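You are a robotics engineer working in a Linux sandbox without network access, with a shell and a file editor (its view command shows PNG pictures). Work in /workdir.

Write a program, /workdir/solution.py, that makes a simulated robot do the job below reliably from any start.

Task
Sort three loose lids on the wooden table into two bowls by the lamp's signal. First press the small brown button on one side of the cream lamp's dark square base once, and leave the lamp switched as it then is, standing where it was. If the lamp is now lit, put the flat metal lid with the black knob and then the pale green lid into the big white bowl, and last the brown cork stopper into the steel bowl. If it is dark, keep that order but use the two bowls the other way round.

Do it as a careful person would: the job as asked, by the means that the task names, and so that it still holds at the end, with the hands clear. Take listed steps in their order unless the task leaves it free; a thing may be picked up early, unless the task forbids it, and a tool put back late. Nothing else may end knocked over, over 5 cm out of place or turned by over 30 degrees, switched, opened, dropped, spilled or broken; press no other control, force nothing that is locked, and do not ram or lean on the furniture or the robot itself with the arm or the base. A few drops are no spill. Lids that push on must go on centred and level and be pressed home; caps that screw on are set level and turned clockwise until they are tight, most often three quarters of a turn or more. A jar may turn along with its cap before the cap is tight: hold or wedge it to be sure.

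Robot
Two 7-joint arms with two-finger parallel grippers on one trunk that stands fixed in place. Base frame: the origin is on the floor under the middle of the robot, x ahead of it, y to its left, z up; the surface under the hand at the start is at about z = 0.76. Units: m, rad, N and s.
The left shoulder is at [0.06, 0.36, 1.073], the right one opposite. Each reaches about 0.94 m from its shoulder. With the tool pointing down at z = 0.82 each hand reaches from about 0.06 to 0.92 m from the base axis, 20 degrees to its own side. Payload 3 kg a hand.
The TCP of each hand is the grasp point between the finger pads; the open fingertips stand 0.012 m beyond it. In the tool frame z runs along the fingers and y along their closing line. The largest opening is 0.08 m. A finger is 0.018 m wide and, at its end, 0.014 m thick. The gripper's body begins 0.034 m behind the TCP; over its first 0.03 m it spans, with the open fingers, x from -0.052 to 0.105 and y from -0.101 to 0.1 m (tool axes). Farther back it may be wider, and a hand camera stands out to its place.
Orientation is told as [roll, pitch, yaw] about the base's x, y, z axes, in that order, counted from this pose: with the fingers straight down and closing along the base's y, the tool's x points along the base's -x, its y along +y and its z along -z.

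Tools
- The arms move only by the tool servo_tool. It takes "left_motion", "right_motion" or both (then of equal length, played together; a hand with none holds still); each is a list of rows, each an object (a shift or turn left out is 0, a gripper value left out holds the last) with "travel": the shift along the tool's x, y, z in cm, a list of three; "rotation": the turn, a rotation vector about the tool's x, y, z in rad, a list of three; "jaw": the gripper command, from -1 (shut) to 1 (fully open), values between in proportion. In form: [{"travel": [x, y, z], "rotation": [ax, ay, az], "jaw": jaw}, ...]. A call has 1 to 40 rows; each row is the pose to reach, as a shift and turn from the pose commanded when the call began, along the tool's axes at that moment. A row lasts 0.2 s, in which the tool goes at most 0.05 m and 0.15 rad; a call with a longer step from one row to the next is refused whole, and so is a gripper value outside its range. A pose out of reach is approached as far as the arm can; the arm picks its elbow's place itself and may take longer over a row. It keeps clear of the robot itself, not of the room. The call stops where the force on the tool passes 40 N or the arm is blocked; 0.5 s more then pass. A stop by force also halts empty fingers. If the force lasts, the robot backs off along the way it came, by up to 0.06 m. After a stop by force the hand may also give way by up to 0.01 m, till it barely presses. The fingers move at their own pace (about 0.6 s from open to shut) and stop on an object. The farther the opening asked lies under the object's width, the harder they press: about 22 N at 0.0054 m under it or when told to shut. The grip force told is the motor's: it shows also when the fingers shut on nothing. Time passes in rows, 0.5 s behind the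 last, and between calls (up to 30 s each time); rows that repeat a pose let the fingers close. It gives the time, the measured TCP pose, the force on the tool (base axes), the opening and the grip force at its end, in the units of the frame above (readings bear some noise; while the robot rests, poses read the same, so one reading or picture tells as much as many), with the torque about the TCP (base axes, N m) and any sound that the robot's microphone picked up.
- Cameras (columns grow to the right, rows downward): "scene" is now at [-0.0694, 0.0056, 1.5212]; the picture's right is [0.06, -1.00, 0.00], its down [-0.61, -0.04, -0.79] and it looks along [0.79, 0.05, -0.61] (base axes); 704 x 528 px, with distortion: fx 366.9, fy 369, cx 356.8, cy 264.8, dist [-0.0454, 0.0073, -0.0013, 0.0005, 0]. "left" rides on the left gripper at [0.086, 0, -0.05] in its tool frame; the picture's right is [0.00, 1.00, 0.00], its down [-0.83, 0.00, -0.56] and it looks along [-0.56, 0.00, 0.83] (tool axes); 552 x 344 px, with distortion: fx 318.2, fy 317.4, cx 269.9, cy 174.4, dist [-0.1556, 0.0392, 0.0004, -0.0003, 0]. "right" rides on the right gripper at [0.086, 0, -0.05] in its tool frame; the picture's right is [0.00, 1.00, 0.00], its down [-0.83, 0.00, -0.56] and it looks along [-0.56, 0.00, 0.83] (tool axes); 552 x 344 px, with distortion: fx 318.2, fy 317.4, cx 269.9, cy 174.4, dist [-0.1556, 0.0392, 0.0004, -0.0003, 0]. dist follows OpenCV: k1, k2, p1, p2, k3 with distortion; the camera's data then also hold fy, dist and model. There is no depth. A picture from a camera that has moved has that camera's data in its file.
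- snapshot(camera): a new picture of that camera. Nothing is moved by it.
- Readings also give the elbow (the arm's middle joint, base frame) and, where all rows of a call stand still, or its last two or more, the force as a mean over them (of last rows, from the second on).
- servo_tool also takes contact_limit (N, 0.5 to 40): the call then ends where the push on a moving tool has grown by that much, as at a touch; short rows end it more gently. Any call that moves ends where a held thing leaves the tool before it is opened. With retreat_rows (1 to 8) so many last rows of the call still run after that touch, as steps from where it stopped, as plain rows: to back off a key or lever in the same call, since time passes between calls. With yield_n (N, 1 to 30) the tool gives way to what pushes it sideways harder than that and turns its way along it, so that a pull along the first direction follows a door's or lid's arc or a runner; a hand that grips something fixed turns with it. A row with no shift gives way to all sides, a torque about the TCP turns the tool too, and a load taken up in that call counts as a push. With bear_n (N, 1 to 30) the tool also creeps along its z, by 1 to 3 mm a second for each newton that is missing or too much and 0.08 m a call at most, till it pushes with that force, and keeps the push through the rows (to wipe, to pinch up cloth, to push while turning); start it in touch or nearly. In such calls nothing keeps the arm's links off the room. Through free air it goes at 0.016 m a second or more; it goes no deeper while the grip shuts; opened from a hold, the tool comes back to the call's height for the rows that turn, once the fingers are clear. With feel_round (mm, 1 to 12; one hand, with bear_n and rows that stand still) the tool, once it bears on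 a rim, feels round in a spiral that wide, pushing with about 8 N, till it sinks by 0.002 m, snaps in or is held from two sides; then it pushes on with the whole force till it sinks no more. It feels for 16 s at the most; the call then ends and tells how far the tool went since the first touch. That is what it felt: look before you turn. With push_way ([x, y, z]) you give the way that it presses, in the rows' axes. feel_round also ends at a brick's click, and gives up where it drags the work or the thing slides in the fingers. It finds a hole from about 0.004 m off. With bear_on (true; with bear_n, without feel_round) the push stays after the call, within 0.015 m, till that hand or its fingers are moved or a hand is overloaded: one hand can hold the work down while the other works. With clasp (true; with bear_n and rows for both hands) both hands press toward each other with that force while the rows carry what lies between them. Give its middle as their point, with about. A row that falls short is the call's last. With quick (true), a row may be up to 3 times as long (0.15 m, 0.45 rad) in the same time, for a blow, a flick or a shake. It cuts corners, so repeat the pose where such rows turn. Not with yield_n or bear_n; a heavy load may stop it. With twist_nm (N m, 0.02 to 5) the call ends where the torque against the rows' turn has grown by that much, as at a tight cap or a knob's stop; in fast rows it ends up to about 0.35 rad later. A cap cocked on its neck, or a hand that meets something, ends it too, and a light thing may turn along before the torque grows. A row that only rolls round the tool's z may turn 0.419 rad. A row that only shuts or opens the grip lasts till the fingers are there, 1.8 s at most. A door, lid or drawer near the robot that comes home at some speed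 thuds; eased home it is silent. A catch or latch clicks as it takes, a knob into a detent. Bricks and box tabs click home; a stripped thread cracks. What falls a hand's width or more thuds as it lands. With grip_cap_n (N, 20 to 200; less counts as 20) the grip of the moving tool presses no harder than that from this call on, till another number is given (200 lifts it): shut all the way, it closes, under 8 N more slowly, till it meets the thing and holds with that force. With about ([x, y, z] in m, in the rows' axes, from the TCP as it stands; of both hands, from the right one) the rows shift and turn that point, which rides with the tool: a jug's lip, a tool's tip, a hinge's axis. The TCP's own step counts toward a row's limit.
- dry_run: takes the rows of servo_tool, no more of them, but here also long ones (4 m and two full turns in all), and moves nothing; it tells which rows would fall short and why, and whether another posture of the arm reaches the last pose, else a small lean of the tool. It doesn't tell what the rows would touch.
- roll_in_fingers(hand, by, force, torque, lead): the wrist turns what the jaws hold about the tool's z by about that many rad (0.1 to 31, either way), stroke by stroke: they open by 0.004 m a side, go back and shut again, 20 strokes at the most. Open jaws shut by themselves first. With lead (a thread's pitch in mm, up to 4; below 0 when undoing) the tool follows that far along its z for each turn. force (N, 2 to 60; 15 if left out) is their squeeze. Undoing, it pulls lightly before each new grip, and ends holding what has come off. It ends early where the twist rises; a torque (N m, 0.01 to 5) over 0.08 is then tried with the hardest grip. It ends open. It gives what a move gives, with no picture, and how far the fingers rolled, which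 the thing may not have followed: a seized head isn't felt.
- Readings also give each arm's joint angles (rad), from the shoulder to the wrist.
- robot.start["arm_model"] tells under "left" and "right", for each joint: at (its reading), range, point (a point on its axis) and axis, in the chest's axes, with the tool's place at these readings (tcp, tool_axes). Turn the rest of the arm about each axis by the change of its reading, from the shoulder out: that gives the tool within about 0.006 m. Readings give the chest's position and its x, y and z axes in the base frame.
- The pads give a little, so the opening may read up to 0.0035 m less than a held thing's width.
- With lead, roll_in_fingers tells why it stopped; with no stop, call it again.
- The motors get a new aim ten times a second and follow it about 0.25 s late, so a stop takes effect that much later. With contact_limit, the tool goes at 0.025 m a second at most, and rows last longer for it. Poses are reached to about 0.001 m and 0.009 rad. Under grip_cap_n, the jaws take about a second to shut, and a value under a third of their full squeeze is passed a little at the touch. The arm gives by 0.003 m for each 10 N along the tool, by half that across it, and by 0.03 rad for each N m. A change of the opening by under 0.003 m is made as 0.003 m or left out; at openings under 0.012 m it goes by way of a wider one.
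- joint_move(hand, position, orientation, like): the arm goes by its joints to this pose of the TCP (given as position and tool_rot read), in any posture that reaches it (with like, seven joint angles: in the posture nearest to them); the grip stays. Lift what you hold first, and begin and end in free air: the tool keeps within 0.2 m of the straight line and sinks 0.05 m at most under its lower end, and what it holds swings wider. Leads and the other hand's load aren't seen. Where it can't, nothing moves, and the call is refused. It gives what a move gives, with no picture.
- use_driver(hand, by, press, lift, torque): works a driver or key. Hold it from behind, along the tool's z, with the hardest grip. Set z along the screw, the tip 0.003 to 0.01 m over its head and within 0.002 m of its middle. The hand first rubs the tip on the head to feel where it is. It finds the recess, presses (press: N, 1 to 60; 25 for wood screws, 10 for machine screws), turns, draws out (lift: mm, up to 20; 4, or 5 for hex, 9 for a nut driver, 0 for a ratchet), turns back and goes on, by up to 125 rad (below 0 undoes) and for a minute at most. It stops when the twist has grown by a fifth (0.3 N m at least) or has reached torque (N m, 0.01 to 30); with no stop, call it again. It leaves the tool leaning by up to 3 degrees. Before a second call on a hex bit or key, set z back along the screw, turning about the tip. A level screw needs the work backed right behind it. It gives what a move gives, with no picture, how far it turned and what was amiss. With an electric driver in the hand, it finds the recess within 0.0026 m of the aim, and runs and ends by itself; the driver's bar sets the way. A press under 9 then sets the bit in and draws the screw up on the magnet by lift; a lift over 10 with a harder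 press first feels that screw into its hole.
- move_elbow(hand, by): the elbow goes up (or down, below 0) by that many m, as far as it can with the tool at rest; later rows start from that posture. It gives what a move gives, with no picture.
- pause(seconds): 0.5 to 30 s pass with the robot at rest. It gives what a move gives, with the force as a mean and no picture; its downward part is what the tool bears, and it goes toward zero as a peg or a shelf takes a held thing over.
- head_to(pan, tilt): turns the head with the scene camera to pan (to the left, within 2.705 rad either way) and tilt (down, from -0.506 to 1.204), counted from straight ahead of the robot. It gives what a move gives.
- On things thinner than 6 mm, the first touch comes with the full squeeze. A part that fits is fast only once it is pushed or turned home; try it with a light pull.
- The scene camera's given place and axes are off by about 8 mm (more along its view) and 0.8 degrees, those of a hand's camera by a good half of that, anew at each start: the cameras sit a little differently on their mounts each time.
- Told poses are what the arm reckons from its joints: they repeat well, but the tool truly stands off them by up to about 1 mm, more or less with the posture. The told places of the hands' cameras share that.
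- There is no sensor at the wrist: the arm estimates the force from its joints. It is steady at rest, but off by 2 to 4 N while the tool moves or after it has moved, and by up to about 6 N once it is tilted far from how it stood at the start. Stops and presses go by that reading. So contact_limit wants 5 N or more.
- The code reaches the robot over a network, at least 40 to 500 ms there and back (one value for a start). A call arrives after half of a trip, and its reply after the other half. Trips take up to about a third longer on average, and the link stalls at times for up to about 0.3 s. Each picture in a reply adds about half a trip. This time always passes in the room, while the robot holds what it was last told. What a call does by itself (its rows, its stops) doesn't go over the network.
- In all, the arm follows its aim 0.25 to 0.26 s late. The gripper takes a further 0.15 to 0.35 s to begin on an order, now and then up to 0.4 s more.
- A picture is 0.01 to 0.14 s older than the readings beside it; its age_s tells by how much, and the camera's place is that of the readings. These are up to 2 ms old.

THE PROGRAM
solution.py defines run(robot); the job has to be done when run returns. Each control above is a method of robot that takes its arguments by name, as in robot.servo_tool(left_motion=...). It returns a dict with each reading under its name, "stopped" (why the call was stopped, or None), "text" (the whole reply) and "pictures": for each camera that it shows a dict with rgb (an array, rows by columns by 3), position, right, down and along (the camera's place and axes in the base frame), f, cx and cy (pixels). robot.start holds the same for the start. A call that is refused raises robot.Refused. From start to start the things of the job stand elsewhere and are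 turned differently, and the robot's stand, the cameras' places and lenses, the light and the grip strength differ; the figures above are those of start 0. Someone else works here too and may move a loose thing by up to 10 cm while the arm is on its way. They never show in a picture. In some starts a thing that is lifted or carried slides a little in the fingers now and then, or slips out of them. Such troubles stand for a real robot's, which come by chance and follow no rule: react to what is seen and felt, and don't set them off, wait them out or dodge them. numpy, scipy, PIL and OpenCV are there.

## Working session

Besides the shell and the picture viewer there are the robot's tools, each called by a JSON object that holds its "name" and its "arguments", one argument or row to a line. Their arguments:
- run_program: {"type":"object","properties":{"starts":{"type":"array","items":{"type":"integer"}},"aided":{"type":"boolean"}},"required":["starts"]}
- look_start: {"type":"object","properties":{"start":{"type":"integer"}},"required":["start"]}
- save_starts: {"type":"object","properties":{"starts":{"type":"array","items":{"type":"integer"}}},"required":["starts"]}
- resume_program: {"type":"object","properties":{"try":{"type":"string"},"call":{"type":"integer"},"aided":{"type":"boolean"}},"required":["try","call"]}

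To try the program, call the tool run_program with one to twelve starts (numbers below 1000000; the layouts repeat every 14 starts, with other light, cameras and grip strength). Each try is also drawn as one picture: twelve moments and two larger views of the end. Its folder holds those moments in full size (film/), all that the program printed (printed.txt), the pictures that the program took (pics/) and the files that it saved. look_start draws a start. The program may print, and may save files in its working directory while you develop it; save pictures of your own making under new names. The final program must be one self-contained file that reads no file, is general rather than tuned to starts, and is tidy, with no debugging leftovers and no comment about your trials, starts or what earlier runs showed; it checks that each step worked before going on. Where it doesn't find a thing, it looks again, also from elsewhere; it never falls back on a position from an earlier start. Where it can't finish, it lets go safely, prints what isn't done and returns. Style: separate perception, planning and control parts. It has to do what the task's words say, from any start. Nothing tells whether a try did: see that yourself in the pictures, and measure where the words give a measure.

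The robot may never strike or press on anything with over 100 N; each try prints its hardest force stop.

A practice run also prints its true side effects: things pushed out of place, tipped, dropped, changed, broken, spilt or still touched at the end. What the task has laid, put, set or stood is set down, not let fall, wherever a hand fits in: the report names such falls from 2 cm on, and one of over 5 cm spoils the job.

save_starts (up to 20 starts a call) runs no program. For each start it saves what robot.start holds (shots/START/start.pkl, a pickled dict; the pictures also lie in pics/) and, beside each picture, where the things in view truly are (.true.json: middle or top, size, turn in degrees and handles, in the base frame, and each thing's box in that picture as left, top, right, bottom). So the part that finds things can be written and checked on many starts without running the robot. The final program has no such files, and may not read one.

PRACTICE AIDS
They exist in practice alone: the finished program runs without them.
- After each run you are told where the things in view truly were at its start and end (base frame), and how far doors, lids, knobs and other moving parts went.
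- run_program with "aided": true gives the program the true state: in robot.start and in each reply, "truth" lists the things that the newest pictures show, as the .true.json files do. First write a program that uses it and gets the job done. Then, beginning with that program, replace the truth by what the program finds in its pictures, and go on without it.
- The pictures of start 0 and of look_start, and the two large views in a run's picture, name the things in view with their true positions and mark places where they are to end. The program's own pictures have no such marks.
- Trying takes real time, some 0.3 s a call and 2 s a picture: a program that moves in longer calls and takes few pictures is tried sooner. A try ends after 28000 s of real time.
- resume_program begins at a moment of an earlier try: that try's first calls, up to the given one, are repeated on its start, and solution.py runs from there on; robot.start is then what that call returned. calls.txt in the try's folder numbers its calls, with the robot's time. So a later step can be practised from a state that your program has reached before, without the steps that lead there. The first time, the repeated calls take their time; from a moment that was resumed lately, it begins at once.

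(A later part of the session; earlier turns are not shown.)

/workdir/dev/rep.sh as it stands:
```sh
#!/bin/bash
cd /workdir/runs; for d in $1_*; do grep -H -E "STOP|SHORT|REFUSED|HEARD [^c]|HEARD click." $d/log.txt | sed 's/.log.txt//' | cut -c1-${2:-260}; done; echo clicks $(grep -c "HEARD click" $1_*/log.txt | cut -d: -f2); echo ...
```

{"name": "run_program", "arguments": {
  "starts": [24,29,32,33,34,35,36,37]
}}

```text
start 24: the program ran to its end; ended at 202 s after 92 calls; force stops 0; side effects: none; picture: runs/014_start24/film.png
truly, at the start (base frame, m): night lamp button middle [0.642, 0.29, 0.782], slid to -0.0 (shut 0.0, open 0.002); phin lid middle [0.581, -0.022, 0.769], turned -4.0 degrees; noodle bowl middle [0.72, 0.12, 0.796], turned 0.0 degrees; teapot lid middle [0.679, -0.143, 0.777], turned -154.0 degrees; flask cork middle [0.618, -0.248, 0.785], turned 96.0 degrees; steel weighing bowl middle [0.87, -0.25, 0.786], turned 3.0 degrees; rechargeable night lamp middle [0.72, 0.33, 0.887], turned -90.0 degrees
truly, at the end (base frame, m): phin lid middle [0.721, 0.12, 0.773], turned 0.0 degrees; noodle bowl middle [0.72, 0.12, 0.796], turned 0.0 degrees; teapot lid middle [0.722, 0.121, 0.799], turned -161.0 degrees; flask cork middle [0.871, -0.251, 0.789], turned 93.0 degrees; steel weighing bowl middle [0.87, -0.25, 0.786], turned 3.0 degrees
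truly, parts that move: night lamp button slides from 0 (shut) to 2 (open) mm: -0 at the start, -0 to -0 on the way, -0 at the end; citrus press lever turns from 0 (shut) to 80 (open) degrees: 0 at the start, 0 to 0 on the way, 0 at the end; sealer arm turns from 0 (shut) to 20 (open) degrees: -0 at the start, -0 to -0 on the way, -0 at the end; sealer time dial turns from 0 (shut) to 180 (open) degrees: 0 at the start, 0 to 0 on the way, 0 at the end
The lamp is now lit.
The metal lid is in the white bowl.
The green lid is in the white bowl.
The cork stopper is in the steel bowl.
The job is done.

start 29: the program ran to its end; ended at 216 s after 99 calls; force stops 0; side effects: none; picture: runs/014_start29/film.png
truly, at the start (base frame, m): night lamp button middle [0.692, 0.39, 0.782], slid to -0.0 (shut 0.0, open 0.002); phin lid middle [0.617, -0.014, 0.769], turned 64.0 degrees; noodle bowl middle [0.77, 0.22, 0.796], turned 0.0 degrees; teapot lid middle [0.735, -0.051, 0.777], turned 62.0 degrees; flask cork middle [0.667, -0.382, 0.785], turned 111.0 degrees; steel weighing bowl middle [0.92, -0.15, 0.786], turned 3.0 degrees; rechargeable night lamp middle [0.77, 0.43, 0.887], turned -90.0 degrees
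truly, at the end (base frame, m): night lamp button middle [0.693, 0.39, 0.782], slid to -0.0 (shut 0.0, open 0.002); phin lid middle [0.769, 0.218, 0.773], turned 75.0 degrees; noodle bowl middle [0.77, 0.22, 0.796], turned 0.0 degrees; teapot lid middle [0.769, 0.219, 0.799], turned 79.0 degrees; flask cork middle [0.921, -0.15, 0.789], turned 163.0 degrees; steel weighing bowl middle [0.92, -0.15, 0.786], turned 3.0 degrees
truly, parts that move: night lamp button slides from 0 (shut) to 2 (open) mm: -0 at the start, -0 to -0 on the way, -0 at the end; citrus press lever turns from 0 (shut) to 80 (open) degrees: 0 at the start, 0 to 0 on the way, 0 at the end; sealer arm turns from 0 (shut) to 20 (open) degrees: -0 at the start, -0 to -0 on the way, -0 at the end; calculator clear key slides from 0 (shut) to 2 (open) mm: -0 at the start, -0 to -0 on the way, -0 at the end; calculator one key slides from 0 (shut) to 2 (open) mm: -0 at the start, -0 to -0 on the way, -0 at the end; calculator zero key slides from 0 (shut) to 2 (open) mm: -0 at the start, -0 to -0 on the way, -0 at the end; calculator four key slides from 0 (shut) to 2 (open) mm: -0 at the start, -0 to -0 on the way, -0 at the end; sealer time dial turns from 0 (shut) to 180 (open) degrees: 0 at the start, 0 to 0 on the way, 0 at the end
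The lamp is now lit.
The metal lid is in the white bowl.
Moving the green lid: it is no longer where it was.
The green lid is in the white bowl.
The cork stopper is in the steel bowl.
The job is done.

start 32: the program ran to its end; ended at 205 s after 100 calls; force stops 0; side effects: none; picture: runs/014_start32/film.png
truly, at the start (base frame, m): night lamp button middle [0.642, 0.24, 0.782], slid to -0.0 (shut 0.0, open 0.002); phin lid middle [0.574, -0.143, 0.769], turned -171.0 degrees; noodle bowl middle [0.617, 0.026, 0.796], turned 110.0 degrees; teapot lid middle [0.679, -0.213, 0.777], turned -5.0 degrees; flask cork middle [0.751, -0.485, 0.785], turned -56.0 degrees; steel weighing bowl middle [0.87, -0.3, 0.786], turned 3.0 degrees; rechargeable night lamp middle [0.72, 0.28, 0.887], turned -90.0 degrees
truly, at the end (base frame, m): phin lid middle [0.62, 0.024, 0.773], turned 128.0 degrees; noodle bowl middle [0.617, 0.026, 0.796], turned 110.0 degrees; teapot lid middle [0.618, 0.024, 0.799], turned -129.0 degrees; flask cork middle [0.871, -0.299, 0.789], turned -51.0 degrees; steel weighing bowl middle [0.87, -0.3, 0.786], turned 3.0 degrees
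truly, parts that move: night lamp button slides from 0 (shut) to 2 (open) mm: -0 at the start, -0 to -0 on the way, -0 at the end; citrus press lever turns from 0 (shut) to 80 (open) degrees: 0 at the start, 0 to 0 on the way, 0 at the end; sealer arm turns from 0 (shut) to 20 (open) degrees: -0 at the start, -0 to -0 on the way, -0 at the end; packing scale tare button slides from 0 (shut) to 2 (open) mm: -0 at the start, -0 to -0 on the way, -0 at the end; calculator clear key slides from 0 (shut) to 2 (open) mm: -0 at the start, -0 to -0 on the way, -0 at the end; sealer time dial turns from 0 (shut) to 180 (open) degrees: 0 at the start, 0 to 0 on the way, 0 at the end; calculator one key slides from 0 (shut) to 2 (open) mm: -0 at the start, -0 to -0 on the way, -0 at the end
The lamp is now lit.
The metal lid is in the white bowl.
Moving the green lid: it is no longer where it was.
The green lid is in the white bowl.
The cork stopper is in the steel bowl.
The job is done.

start 33: the program ran to its end; ended at 194 s after 91 calls; force stops 0; side effects: none; picture: runs/014_start33/film.png
truly, at the start (base frame, m): night lamp button middle [0.642, 0.19, 0.782], slid to -0.0 (shut 0.0, open 0.002); phin lid middle [0.568, -0.096, 0.769], turned -81.0 degrees; noodle bowl middle [0.72, 0.02, 0.796], turned 0.0 degrees; teapot lid middle [0.699, -0.234, 0.777], turned -82.0 degrees; flask cork middle [0.815, -0.471, 0.785], turned -105.0 degrees; steel weighing bowl middle [0.87, -0.35, 0.786], turned 3.0 degrees; rechargeable night lamp middle [0.72, 0.23, 0.887], turned -90.0 degrees
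truly, at the end (base frame, m): phin lid middle [0.721, 0.02, 0.773], turned -102.0 degrees; noodle bowl middle [0.72, 0.02, 0.796], turned 0.0 degrees; teapot lid middle [0.72, 0.019, 0.799], turned -3.0 degrees; flask cork middle [0.871, -0.35, 0.789], turned -84.0 degrees; steel weighing bowl middle [0.87, -0.35, 0.786], turned 3.0 degrees
truly, parts that move: night lamp button slides from 0 (shut) to 2 (open) mm: -0 at the start, -0 to -0 on the way, -0 at the end; citrus press lever turns from 0 (shut) to 80 (open) degrees: 0 at the start, 0 to 0 on the way, 0 at the end; sealer arm turns from 0 (shut) to 20 (open) degrees: -0 at the start, -0 to -0 on the way, -0 at the end; packing scale tare button slides from 0 (shut) to 2 (open) mm: -0 at the start, -0 to -0 on the way, -0 at the end; sealer time dial turns from 0 (shut) to 180 (open) degrees: 0 at the start, 0 to 0 on the way, 0 at the end
The lamp is now lit.
The metal lid is in the white bowl.
The green lid is in the white bowl.
The cork stopper is in the steel bowl.
The job is done.

start 34: the program ran to its end; ended at 255 s after 99 calls; force stops 0; side effects: none; picture: runs/014_start34/film.png
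truly, at the start (base frame, m): night lamp button middle [0.642, 0.19, 0.782], slid to -0.0 (shut 0.0, open 0.002); phin lid middle [0.687, -0.122, 0.769], turned 85.0 degrees; noodle bowl middle [0.72, 0.02, 0.796], turned 0.0 degrees; teapot lid middle [0.73, -0.338, 0.777], turned 88.0 degrees; flask cork middle [0.711, -0.584, 0.785], turned -70.0 degrees; steel weighing bowl middle [0.81, -0.453, 0.786], turned 179.0 degrees; rechargeable night lamp middle [0.72, 0.23, 0.887], turned -90.0 degrees; stone pestle middle [0.89, 0.092, 0.778], turned 4.0 degrees; stone mortar middle [0.9, 0.2, 0.8], turned 0.0 degrees; juice glass middle [0.86, -0.07, 0.81], turned 11.0 degrees
truly, at the end (base frame, m): phin lid middle [0.721, 0.021, 0.773], turned 58.0 degrees; noodle bowl middle [0.72, 0.02, 0.796], turned 0.0 degrees; teapot lid middle [0.715, 0.02, 0.799], turned 91.0 degrees; flask cork middle [0.81, -0.453, 0.789], turned -87.0 degrees; steel weighing bowl middle [0.81, -0.453, 0.786], turned 179.0 degrees
truly, parts that move: night lamp button slides from 0 (shut) to 2 (open) mm: -0 at the start, -0 to -0 on the way, -0 at the end; citrus press lever turns from 0 (shut) to 80 (open) degrees: 0 at the start, 0 to 0 on the way, 0 at the end; sealer arm turns from 0 (shut) to 20 (open) degrees: -0 at the start, -0 to -0 on the way, -0 at the end; calculator clear key slides from 0 (shut) to 2 (open) mm: -0 at the start, -0 to -0 on the way, -0 at the end; packing scale tare button slides from 0 (shut) to 2 (open) mm: -0 at the start, -0 to -0 on the way, -0 at the end; calculator one key slides from 0 (shut) to 2 (open) mm: -0 at the start, -0 to -0 on the way, -0 at the end; calculator four key slides from 0 (shut) to 2 (open) mm: -0 at the start,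 -0 to -0 on the way, -0 at the end; calculator zero key slides from 0 (shut) to 2 (open) mm: -0 at the start, -0 to -0 on the way, -0 at the end
The lamp is now lit.
The metal lid is in the white bowl.
The green lid is in the white bowl.
Moving the cork stopper: it is no longer where it was.
The cork stopper is in the steel bowl.
The job is done.

start 35: the program ran to its end; ended at 206 s after 91 calls; force stops 0; side effects: none; picture: runs/014_start35/film.png
truly, at the start (base frame, m): night lamp button middle [0.642, 0.24, 0.782], slid to -0.0 (shut 0.0, open 0.002); phin lid middle [0.65, -0.078, 0.769], turned -113.0 degrees; noodle bowl middle [0.72, 0.07, 0.796], turned 0.0 degrees; teapot lid middle [0.708, -0.196, 0.777], turned -113.0 degrees; flask cork middle [0.743, -0.33, 0.785], turned -5.0 degrees; steel weighing bowl middle [0.87, -0.3, 0.786], turned 3.0 degrees; rechargeable night lamp middle [0.72, 0.28, 0.887], turned -90.0 degrees; juice glass middle [0.86, -0.02, 0.81], turned 11.0 degrees; stone pestle middle [0.89, 0.142, 0.778], turned 4.0 degrees; stone mortar middle [0.9, 0.25, 0.8], turned 0.0 degrees
truly, at the end (base frame, m): phin lid middle [0.721, 0.07, 0.773], turned -89.0 degrees; noodle bowl middle [0.72, 0.07, 0.796], turned 0.0 degrees; teapot lid middle [0.721, 0.07, 0.799], turned -22.0 degrees; flask cork middle [0.869, -0.3, 0.789], turned -15.0 degrees; steel weighing bowl middle [0.87, -0.3, 0.786], turned 3.0 degrees
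truly, parts that move: night lamp button slides from 0 (shut) to 2 (open) mm: -0 at the start, -0 to -0 on the way, -0 at the end; citrus press lever turns from 0 (shut) to 80 (open) degrees: 0 at the start, 0 to 0 on the way, 0 at the end; sealer arm turns from 0 (shut) to 20 (open) degrees: -0 at the start, -0 to -0 on the way, -0 at the end; sealer time dial turns from 0 (shut) to 180 (open) degrees: 0 at the start, 0 to 0 on the way, 0 at the end
The lamp is now lit.
The metal lid is in the white bowl.
The green lid is in the white bowl.
The cork stopper is in the steel bowl.
The job is done.

start 36: the program ran to its end; ended at 207 s after 99 calls; force stops 0; side effects: none; picture: runs/014_start36/film.png
truly, at the start (base frame, m): night lamp button middle [0.642, 0.24, 0.782], slid to -0.0 (shut 0.0, open 0.002); phin lid middle [0.582, -0.103, 0.769], turned 67.0 degrees; noodle bowl middle [0.72, 0.07, 0.796], turned 0.0 degrees; teapot lid middle [0.719, -0.149, 0.777], turned -20.0 degrees; flask cork middle [0.745, -0.477, 0.785], turned -135.0 degrees; steel weighing bowl middle [0.87, -0.3, 0.786], turned 3.0 degrees; rechargeable night lamp middle [0.72, 0.28, 0.887], turned -90.0 degrees; stone pestle middle [0.89, 0.142, 0.778], turned 4.0 degrees; juice glass middle [0.86, -0.02, 0.81], turned 11.0 degrees; stone mortar middle [0.9, 0.25, 0.8], turned 0.0 degrees
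truly, at the end (base frame, m): phin lid middle [0.721, 0.069, 0.773], turned 25.0 degrees; noodle bowl middle [0.72, 0.07, 0.796], turned 0.0 degrees; teapot lid middle [0.722, 0.07, 0.799], turned 4.0 degrees; flask cork middle [0.871, -0.301, 0.789], turned -109.0 degrees; steel weighing bowl middle [0.87, -0.3, 0.786], turned 3.0 degrees
truly, parts that move: night lamp button slides from 0 (shut) to 2 (open) mm: -0 at the start, -0 to -0 on the way, -0 at the end; citrus press lever turns from 0 (shut) to 80 (open) degrees: 0 at the start, 0 to 0 on the way, 0 at the end; sealer arm turns from 0 (shut) to 20 (open) degrees: -0 at the start, -0 to -0 on the way, -0 at the end; packing scale tare button slides from 0 (shut) to 2 (open) mm: -0 at the start, -0 to -0 on the way, -0 at the end; calculator clear key slides from 0 (shut) to 2 (open) mm: -0 at the start, -0 to -0 on the way, -0 at the end; sealer time dial turns from 0 (shut) to 180 (open) degrees: 0 at the start, 0 to 0 on the way, 0 at the end
The lamp is now lit.
The metal lid is in the white bowl.
Moving the green lid: it is no longer where it was.
The green lid is in the white bowl.
The cork stopper is in the steel bowl.
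The job is done.

start 37: the program ran to its end; ended at 192 s after 91 calls; force stops 0; side effects: none; picture: runs/014_start37/film.png
truly, at the start (base frame, m): night lamp button middle [0.642, 0.19, 0.782], slid to -0.0 (shut 0.0, open 0.002); phin lid middle [0.556, -0.098, 0.769], turned -94.0 degrees; noodle bowl middle [0.72, 0.02, 0.796], turned 0.0 degrees; teapot lid middle [0.68, -0.243, 0.777], turned 3.0 degrees; flask cork middle [0.63, -0.44, 0.785], turned 92.0 degrees; steel weighing bowl middle [0.87, -0.35, 0.786], turned 3.0 degrees; rechargeable night lamp middle [0.72, 0.23, 0.887], turned -90.0 degrees; stone mortar middle [0.9, 0.2, 0.8], turned 0.0 degrees; stone pestle middle [0.89, 0.092, 0.778], turned 4.0 degrees
truly, at the end (base frame, m): night lamp button middle [0.644, 0.19, 0.782], slid to -0.0 (shut 0.0, open 0.002); phin lid middle [0.72, 0.021, 0.773], turned -92.0 degrees; noodle bowl middle [0.72, 0.02, 0.796], turned 0.0 degrees; teapot lid middle [0.72, 0.021, 0.799], turned 11.0 degrees; flask cork middle [0.871, -0.351, 0.789], turned 100.0 degrees; steel weighing bowl middle [0.87, -0.35, 0.786], turned 3.0 degrees
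truly, parts that move: night lamp button slides from 0 (shut) to 2 (open) mm: -0 at the start, -0 to -0 on the way, -0 at the end; citrus press lever turns from 0 (shut) to 80 (open) degrees: 0 at the start, 0 to 0 on the way, 0 at the end; sealer arm turns from 0 (shut) to 20 (open) degrees: -0 at the start, -0 to -0 on the way, -0 at the end; sealer time dial turns from 0 (shut) to 180 (open) degrees: 0 at the start, 0 to 0 on the way, 0 at the end
The lamp is now lit.
The metal lid is in the white bowl.
The green lid is in the white bowl.
The cork stopper is in the steel bowl.
The job is done.
```

```bash
cd /workdir && dev/rep.sh 014; grep -E "^l |JOINT" runs/014_start24/log.txt | sed -n 3,15p | sed 's/\] \[.*q/] q/' | cut -c1-170
```

```text
clicks 1 1 1 1 1 1 1 1
jointmoves 1 0 1 0 0 0 0 0
surveys 4 4 4 4 4 4 4 4
l t 37.6 switch_lamp/locate_button/look_from/travel [0.4804, 0.344, 1.0896] q [0.0, -0.4, 0.0, 2.4, 0.0, 1.1, 0.0] 
l t 42.5 switch_lamp/locate_button/look_from/travel [0.5251, 0.3271, 0.882] q [-0.3, 0.1, 0.1, 2.6, -1.5, -0.1, 1.4] 
l t 45.7 switch_lamp/press [0.564, 0.2411, 0.8221] q [-0.7, 0.6, 0.8, 2.3, -2.3, 0.3, 1.9] 
l t 49.5 switch_lamp/press [0.6093, 0.2392, 0.7916] q [-0.7, 0.8, 0.8, 2.2, -2.2, 0.4, 1.7] 
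l t 52.6 switch_lamp/press [0.6102, 0.2394, 0.7922] q [-0.7, 0.8, 0.8, 2.2, -2.2, 0.4, 1.7] 
l t 55.1 switch_lamp/press [0.5433, 0.2423, 0.8866] q [-0.9, 0.4, 1.0, 2.4, -2.0, 0.2, 1.7] 
l t 57.6 switch_lamp/read_lamp/rest/rest/rise [0.5435, 0.2415, 1.0002] q [-1.7, 0.5, 1.9, 2.6, -1.3, 0.3, 1.0] 
l t 61.7 switch_lamp/read_lamp/rest/rest [0.3005, 0.62, 1.101] q [-2.6, 1.3, 2.2, 2.5, -0.9, 1.7, -0.0] 
JOINT_MOVE
l t 69.7 switch_lamp/read_lamp/rest/rest [0.2997, 0.6204, 1.1004] q [-0.3, -0.7, -0.5, 2.6, -0.3, 1.2, -0.5] 
l t 76.3 locate/looks_at/look_from/travel [0.6804, 0.1307, 1.0895] q [0.3, 0.3, 0.1, 1.6, -0.0, 1.2, 0.0] 
l t 79.3 locate/looks_at/look_from/travel [0.5468, 0.0011, 1.0899] q [0.4, 0.2, 0.3, 1.8, -0.0, 1.2, 0.0] 
l t 83.6 pick_up/travel [0.5773, -0.0236, 1.0003] q [0.5, 0.4, 0.2, 1.8, -0.1, 1.0, 0.7] 
```

```bash
cd /workdir; cat dev/build.sh; cat dev/p1.py dev/p2.py
```

```text
#!/bin/bash
cd /workdir/dev; cat p1.py p2.py p2b.py p3.py p4.py "$@" > ../solution.py; python3 -m py_compile ../solution.py && wc -l ../solution.py; rm -rf ../__pycache__
"""Press the lamp's button, read the lamp, and sort three lids into two bowls.

The file has four parts: models (what the things and the hand look like),
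perception (finding them in pictures), planning (choosing hand poses) and
control (moving the robot and checking each step). Units are m, rad and N.
"""
import contextlib
import itertools
from dataclasses import dataclass, field, replace
from functools import cached_property

import cv2
import numpy as np
from scipy.optimize import minimize
from scipy.spatial.transform import Rotation

# ======================================================================
# Models
# ======================================================================

TABLE = 0.76
WORK_AREA = ((0.42, 1.02), (-0.80, 0.60))      # x and y ranges that the arms cover
UP = np.array([0.0, 0.0, 1.0])
NO_SHIFT = np.zeros((1, 3))
FINGERS_DOWN = np.diag([-1.0, 1.0, -1.0])
SIDE = {"right": -1, "left": 1}
FULL_OPENING = 0.08


@dataclass(frozen=True)
class Shape:
    """A round thing, told by its circular edges and its colour."""

    name: str
    height: float
    rings: tuple            # (radius, height) of each edge: the widest, then the knob or floor
    tint: tuple             # ranges of lightness, warmth and greenness, relative to the table
    least_match: float = 0.7
    dark_knob: bool = False
    knob_width: float = 0.0
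    knob_grip: float = 0.0  # height to which the fingertips go beside the knob
    floor: float = 0.0      # height of the inner bottom of a bowl

    @property
    def radius(self):
        return self.rings[0][0]


METAL_LID = Shape("metal lid", 0.018, ((0.0348, 0.0018), (0.0065, 0.0145)),
                  ((-0.9, 1.2), (-0.4, 0.7), (-0.05, 0.045)),
                  dark_knob=True, knob_width=0.013, knob_grip=0.0095)
GREEN_LID = Shape("green lid", 0.035, ((0.039, 0.007), (0.009, 0.027)),
                  ((0.05, 1.2), (-0.4, 0.5), (0.035, 0.16)),
                  knob_width=0.017, knob_grip=0.0195)
CORK = Shape("cork stopper", 0.050,
             ((0.0295, 0.028), (0.014, 0.048), (0.030, 0.0205), (0.012, 0.032), (0.018, 0.0)),
             ((-1.0, 0.5), (0.75, 1.6), (-0.05, 0.06)),
             least_match=0.58, knob_width=0.026, knob_grip=0.036)
WHITE_BOWL = Shape("white bowl", 0.071, ((0.090, 0.0675), (0.0395, 0.0055)),
                   ((0.15, 1.3), (-0.4, 0.5), (-0.06, 0.06)), floor=0.004)
STEEL_BOWL = Shape("steel bowl", 0.051, ((0.061, 0.049), (0.037, 0.001)),
                   ((-1.2, 1.0), (-0.4, 0.6), (-0.05, 0.09)), floor=0.004)
SHADE = Shape("lamp", 0.255, ((0.0715, 0.255), (0.0715, 0.0605)),
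              ((0.2, 1.5), (-0.3, 0.6), (-0.06, 0.10)), least_match=0.55)
LIDS = (METAL_LID, GREEN_LID, CORK)
BOWLS = (WHITE_BOWL, STEEL_BOWL)

BASE_HALF, BASE_HEIGHT, BASE_ROUNDING = 0.075, 0.044, 0.0024
BUTTON_HALF, BUTTON_PROUD = 0.007, 0.005


def level(heading):
    """The level unit vector with this heading."""
    return np.array([np.cos(heading), np.sin(heading), 0.0])


def heading_of(vector):
    return np.arctan2(vector[1], vector[0])


def wrapped(angle, around=0.0):
    return (angle - around + np.pi) % (2 * np.pi) - np.pi + around


def flat_distance(a, b):
    return np.linalg.norm((np.asarray(a) - b)[..., :2], axis=-1)


def lattice(*ranges):
    return np.stack(np.meshgrid(*ranges, indexing="ij"), -1).reshape(-1, len(ranges))


def span(reach, step):
    count = int(round(reach / step))
    return np.arange(-count, count + 1) * step


def spokes(axis, count):
    """Unit vectors spread evenly around an axis."""
    first = np.cross(axis, UP) if abs(axis[2]) < 0.999 else np.cross(axis, level(0))
    first /= np.linalg.norm(first)
    angles = np.linspace(0, 2 * np.pi, count, endpoint=False)[:, None]
    return np.cos(angles) * first + np.sin(angles) * np.cross(axis, first)


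@dataclass
class Thing:
    """A shape at its place: the middle of its foot and the way its top points."""

    shape: Shape
    foot: np.ndarray
    axis: np.ndarray = field(default_factory=UP.copy)
    score: float = 0.0

    def on_axis(self, height):
        return self.foot + height * self.axis

    def ring(self, radius, height, count=24):
        return self.on_axis(height) + radius * spokes(self.axis, count)

    @property
    def middle(self):
        return self.on_axis(self.shape.rings[0][1])

    @property
    def hull(self):
        return np.vstack([self.ring(*ring) for ring in self.shape.rings])

    def holds(self, other):
        return (flat_distance(other.middle, self.foot) < self.shape.radius - 0.02
                and other.middle[2] < self.foot[2] + self.shape.height + 0.01)


@dataclass
class Base:
    """The lamp's square base: the middle of its foot and the heading of one side."""

    foot: np.ndarray
    heading: float

    @property
    def normals(self):
        return [level(self.heading + k * np.pi / 2) for k in range(4)]

    def side_middle(self, normal):
        return self.foot + BASE_HALF * normal + BASE_HEIGHT / 2 * UP


@dataclass
class Pose:
    """A tool pose: turned by yaw about the vertical, then leaned by a level vector."""

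    at: np.ndarray
    yaw: float = 0.0
    lean: np.ndarray = field(default_factory=lambda: np.zeros(3))

    @cached_property
    def axes(self):
        turn = Rotation.from_rotvec(np.cross(self.lean, UP)) * Rotation.from_rotvec(self.yaw * UP)
        return turn.as_matrix() @ FINGERS_DOWN

    def shifted(self, shift):
        return replace(self, at=self.at + shift)

    def at_height(self, height):
        return self.shifted(UP * (TABLE + height - self.at[2]))

    def toward(self, other, part):
        return Pose(self.at + part * (other.at - self.at),
                    self.yaw + part * (other.yaw - self.yaw),
                    self.lean + part * (other.lean - self.lean))

    def place(self, tool_points):
        return self.at + np.asarray(tool_points) @ self.axes.T


# ======================================================================
# Perception
# ======================================================================

def sample(image, u, v):
    """Image values at the pixels (u, v); zero outside the image."""
    values = cv2.remap(image, np.float32(np.atleast_2d(u)), np.float32(np.atleast_2d(v)),
                       cv2.INTER_LINEAR)
    return values.reshape(np.shape(u) + image.shape[2:])


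def climb(score, start, steps):
    """The nearest peak of score, and its height."""
    start, steps = np.asarray(start, float), np.asarray(steps, float)
    simplex = np.vstack([np.zeros(len(start)), np.eye(len(start))])
    peak = minimize(lambda x: -score(start + x * steps), simplex[0], method="Nelder-Mead",
                    options={"initial_simplex": simplex, "xatol": 0.05, "fatol": 1e-3})
    return start + peak.x * steps, -peak.fun


class View:
    """A picture without lens distortion, with its camera's pose.

    mount corrects the told pose by a shift in the camera's axes and a roll;
    blockers are clouds of points, in the told camera's axes, that hide the scene.
    """

    MARGIN = 50

    def __init__(self, picture, mount=(0.0, 0.0, 0.0, 0.0), blockers=()):
        self.told_axes = np.column_stack([picture[key] for key in ("right", "down", "along")])
        self.told_position = np.asarray(picture["position"], float)
        self.remount(mount)
        self.focal = float(picture["f"])
        self.centre = (float(picture["cx"]) + self.MARGIN, float(picture["cy"]) + self.MARGIN)
        lens = np.array([[self.focal, 0, picture["cx"]],
                         [0, picture.get("fy", self.focal), picture["cy"]], [0, 0, 1]])
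        ideal = np.array([[self.focal, 0, self.centre[0]],
                          [0, self.focal, self.centre[1]], [0, 0, 1]])
        rows, columns = np.shape(picture["rgb"])[:2]
        u, v = cv2.initUndistortRectifyMap(
            lens, np.asarray(picture.get("dist", np.zeros(5)), float), None, ideal,
            (columns + 2 * self.MARGIN, rows + 2 * self.MARGIN), cv2.CV_32FC1)
        logs = cv2.remap(np.log(np.float32(picture["rgb"]) + 8), u, v, cv2.INTER_LINEAR,
                         borderMode=cv2.BORDER_REPLICATE)
        red, green, blue = cv2.split(logs)
        # The channels are lightness, warmth and greenness.
        self.image = cv2.merge([(red + 2 * green + blue) / 4, red - blue,
                                green - (red + blue) / 2])
        hidden = np.uint8((u < 1) | (v < 1) | (u > columns - 2) | (v > rows - 2))
        for cloud in blockers:
            pixels = np.int32(self.project(self.told_position + cloud @ self.told_axes.T))
            cv2.fillConvexPoly(hidden, cv2.convexHull(pixels.T.copy()), 1)
        self.clear = np.float32(1 - cv2.dilate(hidden, np.ones((5, 5), np.uint8)))
        self._cache = {}

    def remount(self, mount):
        self.position = self.told_position + self.told_axes @ mount[:3]
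        self.axes = self.told_axes @ Rotation.from_rotvec(mount[3] * UP).as_matrix()

    def project(self, points):
        x, y, z = np.moveaxis((points - self.position) @ self.axes, -1, 0)
        z = np.maximum(z, 1e-3)
        return self.focal * x / z + self.centre[0], self.focal * y / z + self.centre[1]

    def sees(self, points):
        return sample(self.clear, *self.project(points)) > 0.5

    def pixel_size(self, point):
        return np.linalg.norm(point - self.position) / self.focal

    def smooth(self, blur):
        if ("smooth", blur) not in self._cache:
            self._cache["smooth", blur] = cv2.GaussianBlur(self.image, (0, 0), blur)
        return self._cache["smooth", blur]

    def lightness(self, points):
        return sample(self.smooth(1.0), *self.project(points))[..., 0]

    @cached_property
    def tinted(self):
        """The picture in colours by which the table's wood is (0, 1, 0) and grey is (any, 0, 0)."""
        pixels = self.smooth(2.0)[self.clear > 0][::7]
        warm = (pixels[:, 1] > 0.4) & (abs(pixels[:, 2]) < 0.25)
        wood = np.median(pixels[warm] if warm.any() else pixels, axis=0)
        lightness, warmth, greenness = cv2.split(self.smooth(1.0))
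        warmth = warmth / max(wood[1], 0.4)
        return cv2.merge([lightness - wood[0], warmth, greenness - warmth * wood[2]])

    def tints(self, points):
        return sample(self.tinted, *self.project(points))

    def edges(self, blur):
        """The direction of edges as (cos, sin) of twice its angle, nearly free of contrast."""
        blur = 2 ** (round(2 * np.log2(np.clip(blur, 1.0, 8.0))) / 2)
        if ("edges", blur) not in self._cache:
            down, right = np.gradient(self.smooth(blur) * np.float32([1, 0.7, 1]), axis=(0, 1))
            energy = (right ** 2 + down ** 2).sum(2)
            norm = 0.6 * energy + 0.4 * cv2.GaussianBlur(energy, (0, 0), 2.5 * blur)
            norm += np.float32(0.010 / blur) ** 2
            self._cache["edges", blur] = self.clear[..., None] * cv2.merge([
                (down ** 2 - right ** 2).sum(2) / norm, -2 * (right * down).sum(2) / norm,
                self.clear])
        return self._cache["edges", blur]

    def edge_support(self, origins, points, tangents, blur):
        """For an outline put at each origin: its share that lies on edges, and that is in view."""
        near = np.float32((np.atleast_2d(origins) - self.position) @ self.axes)
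        points, tangents = np.float32(points @ self.axes), np.float32(tangents @ self.axes)
        depth = np.maximum(near[:, 2:] + points[:, 2], 1e-3)
        x, y = (near[:, :1] + points[:, 0]) / depth, (near[:, 1:2] + points[:, 1]) / depth
        dx, dy = tangents[:, 0] - x * tangents[:, 2], tangents[:, 1] - y * tangents[:, 2]
        found = sample(self.edges(blur), self.focal * x + self.centre[0],
                       self.focal * y + self.centre[1])
        agreement = found[..., 0] * (dx * dx - dy * dy) + found[..., 1] * 2 * dx * dy
        return (agreement / (dx * dx + dy * dy + 1e-6)).mean(1), found[..., 2].mean(1)

    def step_up(self, dark, bright, most):
        """The mean rise of lightness from the dark points to the bright ones."""
        rise = self.lightness(bright) - self.lightness(dark)
        return (np.tanh(rise / most) * (self.sees(dark) & self.sees(bright))).mean(-1)


class HandCamera:
    """A hand's camera, whose true place on its mount is measured by the finger pads."""

    def __init__(self, picture, pose):
        view = View(picture)
        self.axes = pose.axes.T @ view.told_axes
        self.position = pose.axes.T @ (view.told_position - pose.at)
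        self.mount = np.zeros(4)

    def calibrate(self, pictures, opening):
        """Fit the dark pads' outline in pictures with different backgrounds."""
        points, outward = [], []
        for side, part in itertools.product((-1, 1), np.linspace(0.1, 0.9, 9)):
            inner = side * opening / 2
            points += [(0.009, inner + side * 0.0088, -0.003 + 0.014 * part),
                       (0.009 - 0.012 * part, inner + side * 0.0077, -0.004),
                       (0.009, inner + side * 0.008 * part, 0.011)]
            outward += [(0, side, 0), (0, side, 0), (0, 0, 1.4)]
        points = (np.array(points) - self.position) @ self.axes
        outward = np.array(outward) @ self.axes
        views = [View(picture) for picture in pictures]

        def contrast(outline, width):
            return np.mean([view.step_up(*(view.position + (outline + way * outward) @ view.axes.T
                                           for way in (-width, width)), 1.0)
                            for view in views], axis=0)

        def fine(mount):
            return contrast(Rotation.from_rotvec(-mount[3] * UP).apply(points - mount[:3]), 0.0004)

        shifts = lattice(span(0.016, 0.001), span(0.016, 0.001), span(0.028, 0.002))
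        scores = np.concatenate([contrast(points - some[:, None], 0.001)
                                 for some in np.array_split(shifts, 8)])
        peaks = [climb(fine, np.append(shifts[k], 0), (0.0007, 0.0007, 0.0015, 0.008))
                 for k in np.argsort(-scores)[:5]]
        mount, score = max(peaks, key=lambda peak: peak[1])
        if score > 0.2:
            self.mount = mount
        return score > 0.2

    def view(self, picture, opening, held=None):
        """The picture less the fingers and what they hold (points in the tool's axes)."""
        blockers = [] if held is None else [(held - self.position) @ self.axes]
        for side in (-1, 1):
            for profile in (((0.0, 0.012), (0.015, 0.012), (0.0, -0.005), (0.015, -0.005)),
                            ((0.006, -0.004), (0.015, -0.003), (0.013, -0.03), (0.03, -0.03))):
                corners = [(x, side * (opening / 2 + y), z)
                           for y, z in profile for x in (-0.01, 0.01)]
                blockers.append((np.array(corners) - self.position) @ self.axes)
        return View(picture, self.mount, blockers)


# ---------------------------------------------------------------- round things

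def outline(thing, eye):
    """The edges of a thing that show from the eye: points from its foot, and tangents."""
    shape, axis = thing.shape, thing.axis
    eye = eye - thing.foot
    points, tangents = [], []
    for index, (radius, height) in enumerate(shape.rings):
        count = 48 if index == 0 else 10 if shape.floor else int(10 + 24 * radius / shape.radius)
        around = spokes(axis, count)
        ring = height * axis + radius * around
        shown = np.ones(count, bool)
        for other_radius, other_height in shape.rings:
            part = (other_height - height) / (eye @ axis - height + 1e-9)
            if part > 0:
                crossing = ring + part * (eye - ring) - other_height * axis
                through = np.linalg.norm(crossing, axis=1) < other_radius
                shown &= through if shape.floor else ~through
                if abs(other_radius - radius) < 0.002:
                    shown &= ((eye - ring) * around).sum(1) > 0
        points.append(ring[shown])
        tangents.append(np.cross(axis, around)[shown])
    if shape is SHADE:
        for side in (-1, 1):
            flank = shape.radius * level(heading_of(eye) + side * np.pi / 2)
            points.append(flank + np.linspace(shape.rings[1][1], shape.height, 20)[:, None] * UP)
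            tangents.append(np.tile(UP, (20, 1)))
    return np.vstack(points), np.vstack(tangents)


def edge_match(views, thing, shifts, coarseness):
    """How well the thing, moved by each shift, lies on the pictures' edges (at best about 1)."""
    support, in_view = np.zeros((2, len(shifts)))
    for view in views:
        blur = coarseness * thing.shape.radius / view.pixel_size(thing.middle)
        share, seen = view.edge_support(thing.foot + shifts, *outline(thing, view.position), blur)
        support += share
        in_view += seen
    return support / np.maximum(in_view, 0.7 if len(views) == 1 else 1.0)


def colour_fits(views, thing):
    """Whether the thing's broad face and its knob show in their right colours."""
    shape = thing.shape
    parts = (0.3, 0.55, 0.7, 0.85) if shape.floor else (0.55, 0.7, 0.85)
    face = np.vstack([thing.ring(shape.radius * part, shape.rings[0][1]) for part in parts])
    knob = thing.ring(0.003, shape.rings[1][1] - 0.002, 6)
    face, knob = (np.vstack([view.tints(points)[view.sees(points)] for view in views])
                  for points in (face, knob))
    if len(face) < 30 or (shape in LIDS and not len(knob)):
        return False
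    # Shiny things mirror the wood in part, so their cooler parts tell their warmth.
    tint = [np.percentile(channel, rank) for channel, rank in zip(face.T, (50, 25, 80))]
    if not all(low < value < high for value, (low, high) in zip(tint, shape.tint)):
        return False
    if shape.dark_knob:
        return np.percentile(knob[:, 0], 25) < tint[0] - 0.6
    return shape not in LIDS or np.median(knob[:, 0]) > tint[0] - 0.5


def sharpened(views, thing, free=False):
    """The thing moved to where it fits best; if free, it may also rise and tilt."""
    across = spokes(thing.axis, 4)[:2]

    def moved(x):
        if not free:
            return replace(thing, foot=thing.foot + np.append(x, 0))
        axis = thing.axis + x[3:] @ across
        axis /= np.linalg.norm(axis)
        return replace(thing, foot=thing.middle + x[:3] - thing.shape.rings[0][1] * axis, axis=axis)

    steps = np.array([0.002, 0.002, 0.002, 0.12, 0.12] if free else [0.002, 0.002])
    best = 0 * steps
    for coarseness, size in ((0.05, 1.0), (0.02, 0.4)):
        best, score = climb(lambda x: edge_match(views, moved(x), NO_SHIFT, coarseness)[0],
                            best, size * steps)
    return replace(moved(best), score=score)


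def candidates(views, guesses, reach, count, free=False):
    """The best few distinct fits within reach (along x and y) of the guesses."""
    step = guesses[0].shape.radius / 11
    shifts = lattice(span(reach, step), span(reach, step), [0.0])
    peaks = []
    for guess in guesses:
        useful = [view for view in views if view.sees(guess.middle + shifts).any()]
        scores = edge_match(useful, guess, shifts, 0.05)
        for _ in range(2):
            best = np.argmax(scores)
            peaks.append(replace(guess, foot=guess.foot + shifts[best], score=scores[best]))
            scores[flat_distance(shifts, shifts[best]) < 4 * step] = -1
    distinct = []
    for peak in sorted(peaks, key=lambda peak: -peak.score):
        if len(distinct) < count and all(flat_distance(peak.middle, other.middle) > 3 * step
                                         or peak.axis @ other.axis < 0.85 for other in distinct):
            distinct.append(peak)
    return [sharpened(views, peak, free) for peak in distinct]




def best_fit(views, guesses, reach, free=False):
    """The best fit near the guesses that has the right edges and colours, or None."""
    fits = [fit for fit in candidates(views, guesses, reach, 8, free)
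            if fit.score > fit.shape.least_match and colour_fits(views, fit)]
    return max(fits, key=lambda fit: fit.score, default=None)


def tracked(view, thing, reach):
    """The thing measured anew if it is still within reach of its place, else None."""
    fit = max(candidates([view], [thing], reach, 2), key=lambda fit: fit.score)
    near = flat_distance(fit.foot, thing.foot) < 1.2 * reach
    return fit if near and fit.score > 0.9 * thing.shape.least_match else None


def find_standing(views, shape):
    """A shape that stands anywhere in the work area, or None."""
    tiles = lattice(*(np.arange(low + 0.1, high, 0.2) for low, high in WORK_AREA), [TABLE])
    return best_fit(views, [Thing(shape, foot) for foot in tiles], 0.1)


def find_in_bowl(views, shape, bowl):
    """A lid that lies in the bowl, perhaps askew or on another lid, or None."""
    guesses = [Thing(shape, bowl.on_axis(bowl.shape.floor + rise), axis)
               for rise in (0.0, 0.018) for axis in (UP, *(0.92 * UP + 0.39 * spokes(UP, 4)))]
    lid = best_fit(views, guesses, bowl.shape.radius - shape.radius, free=True)
    return lid if lid and bowl.holds(lid) else None
```

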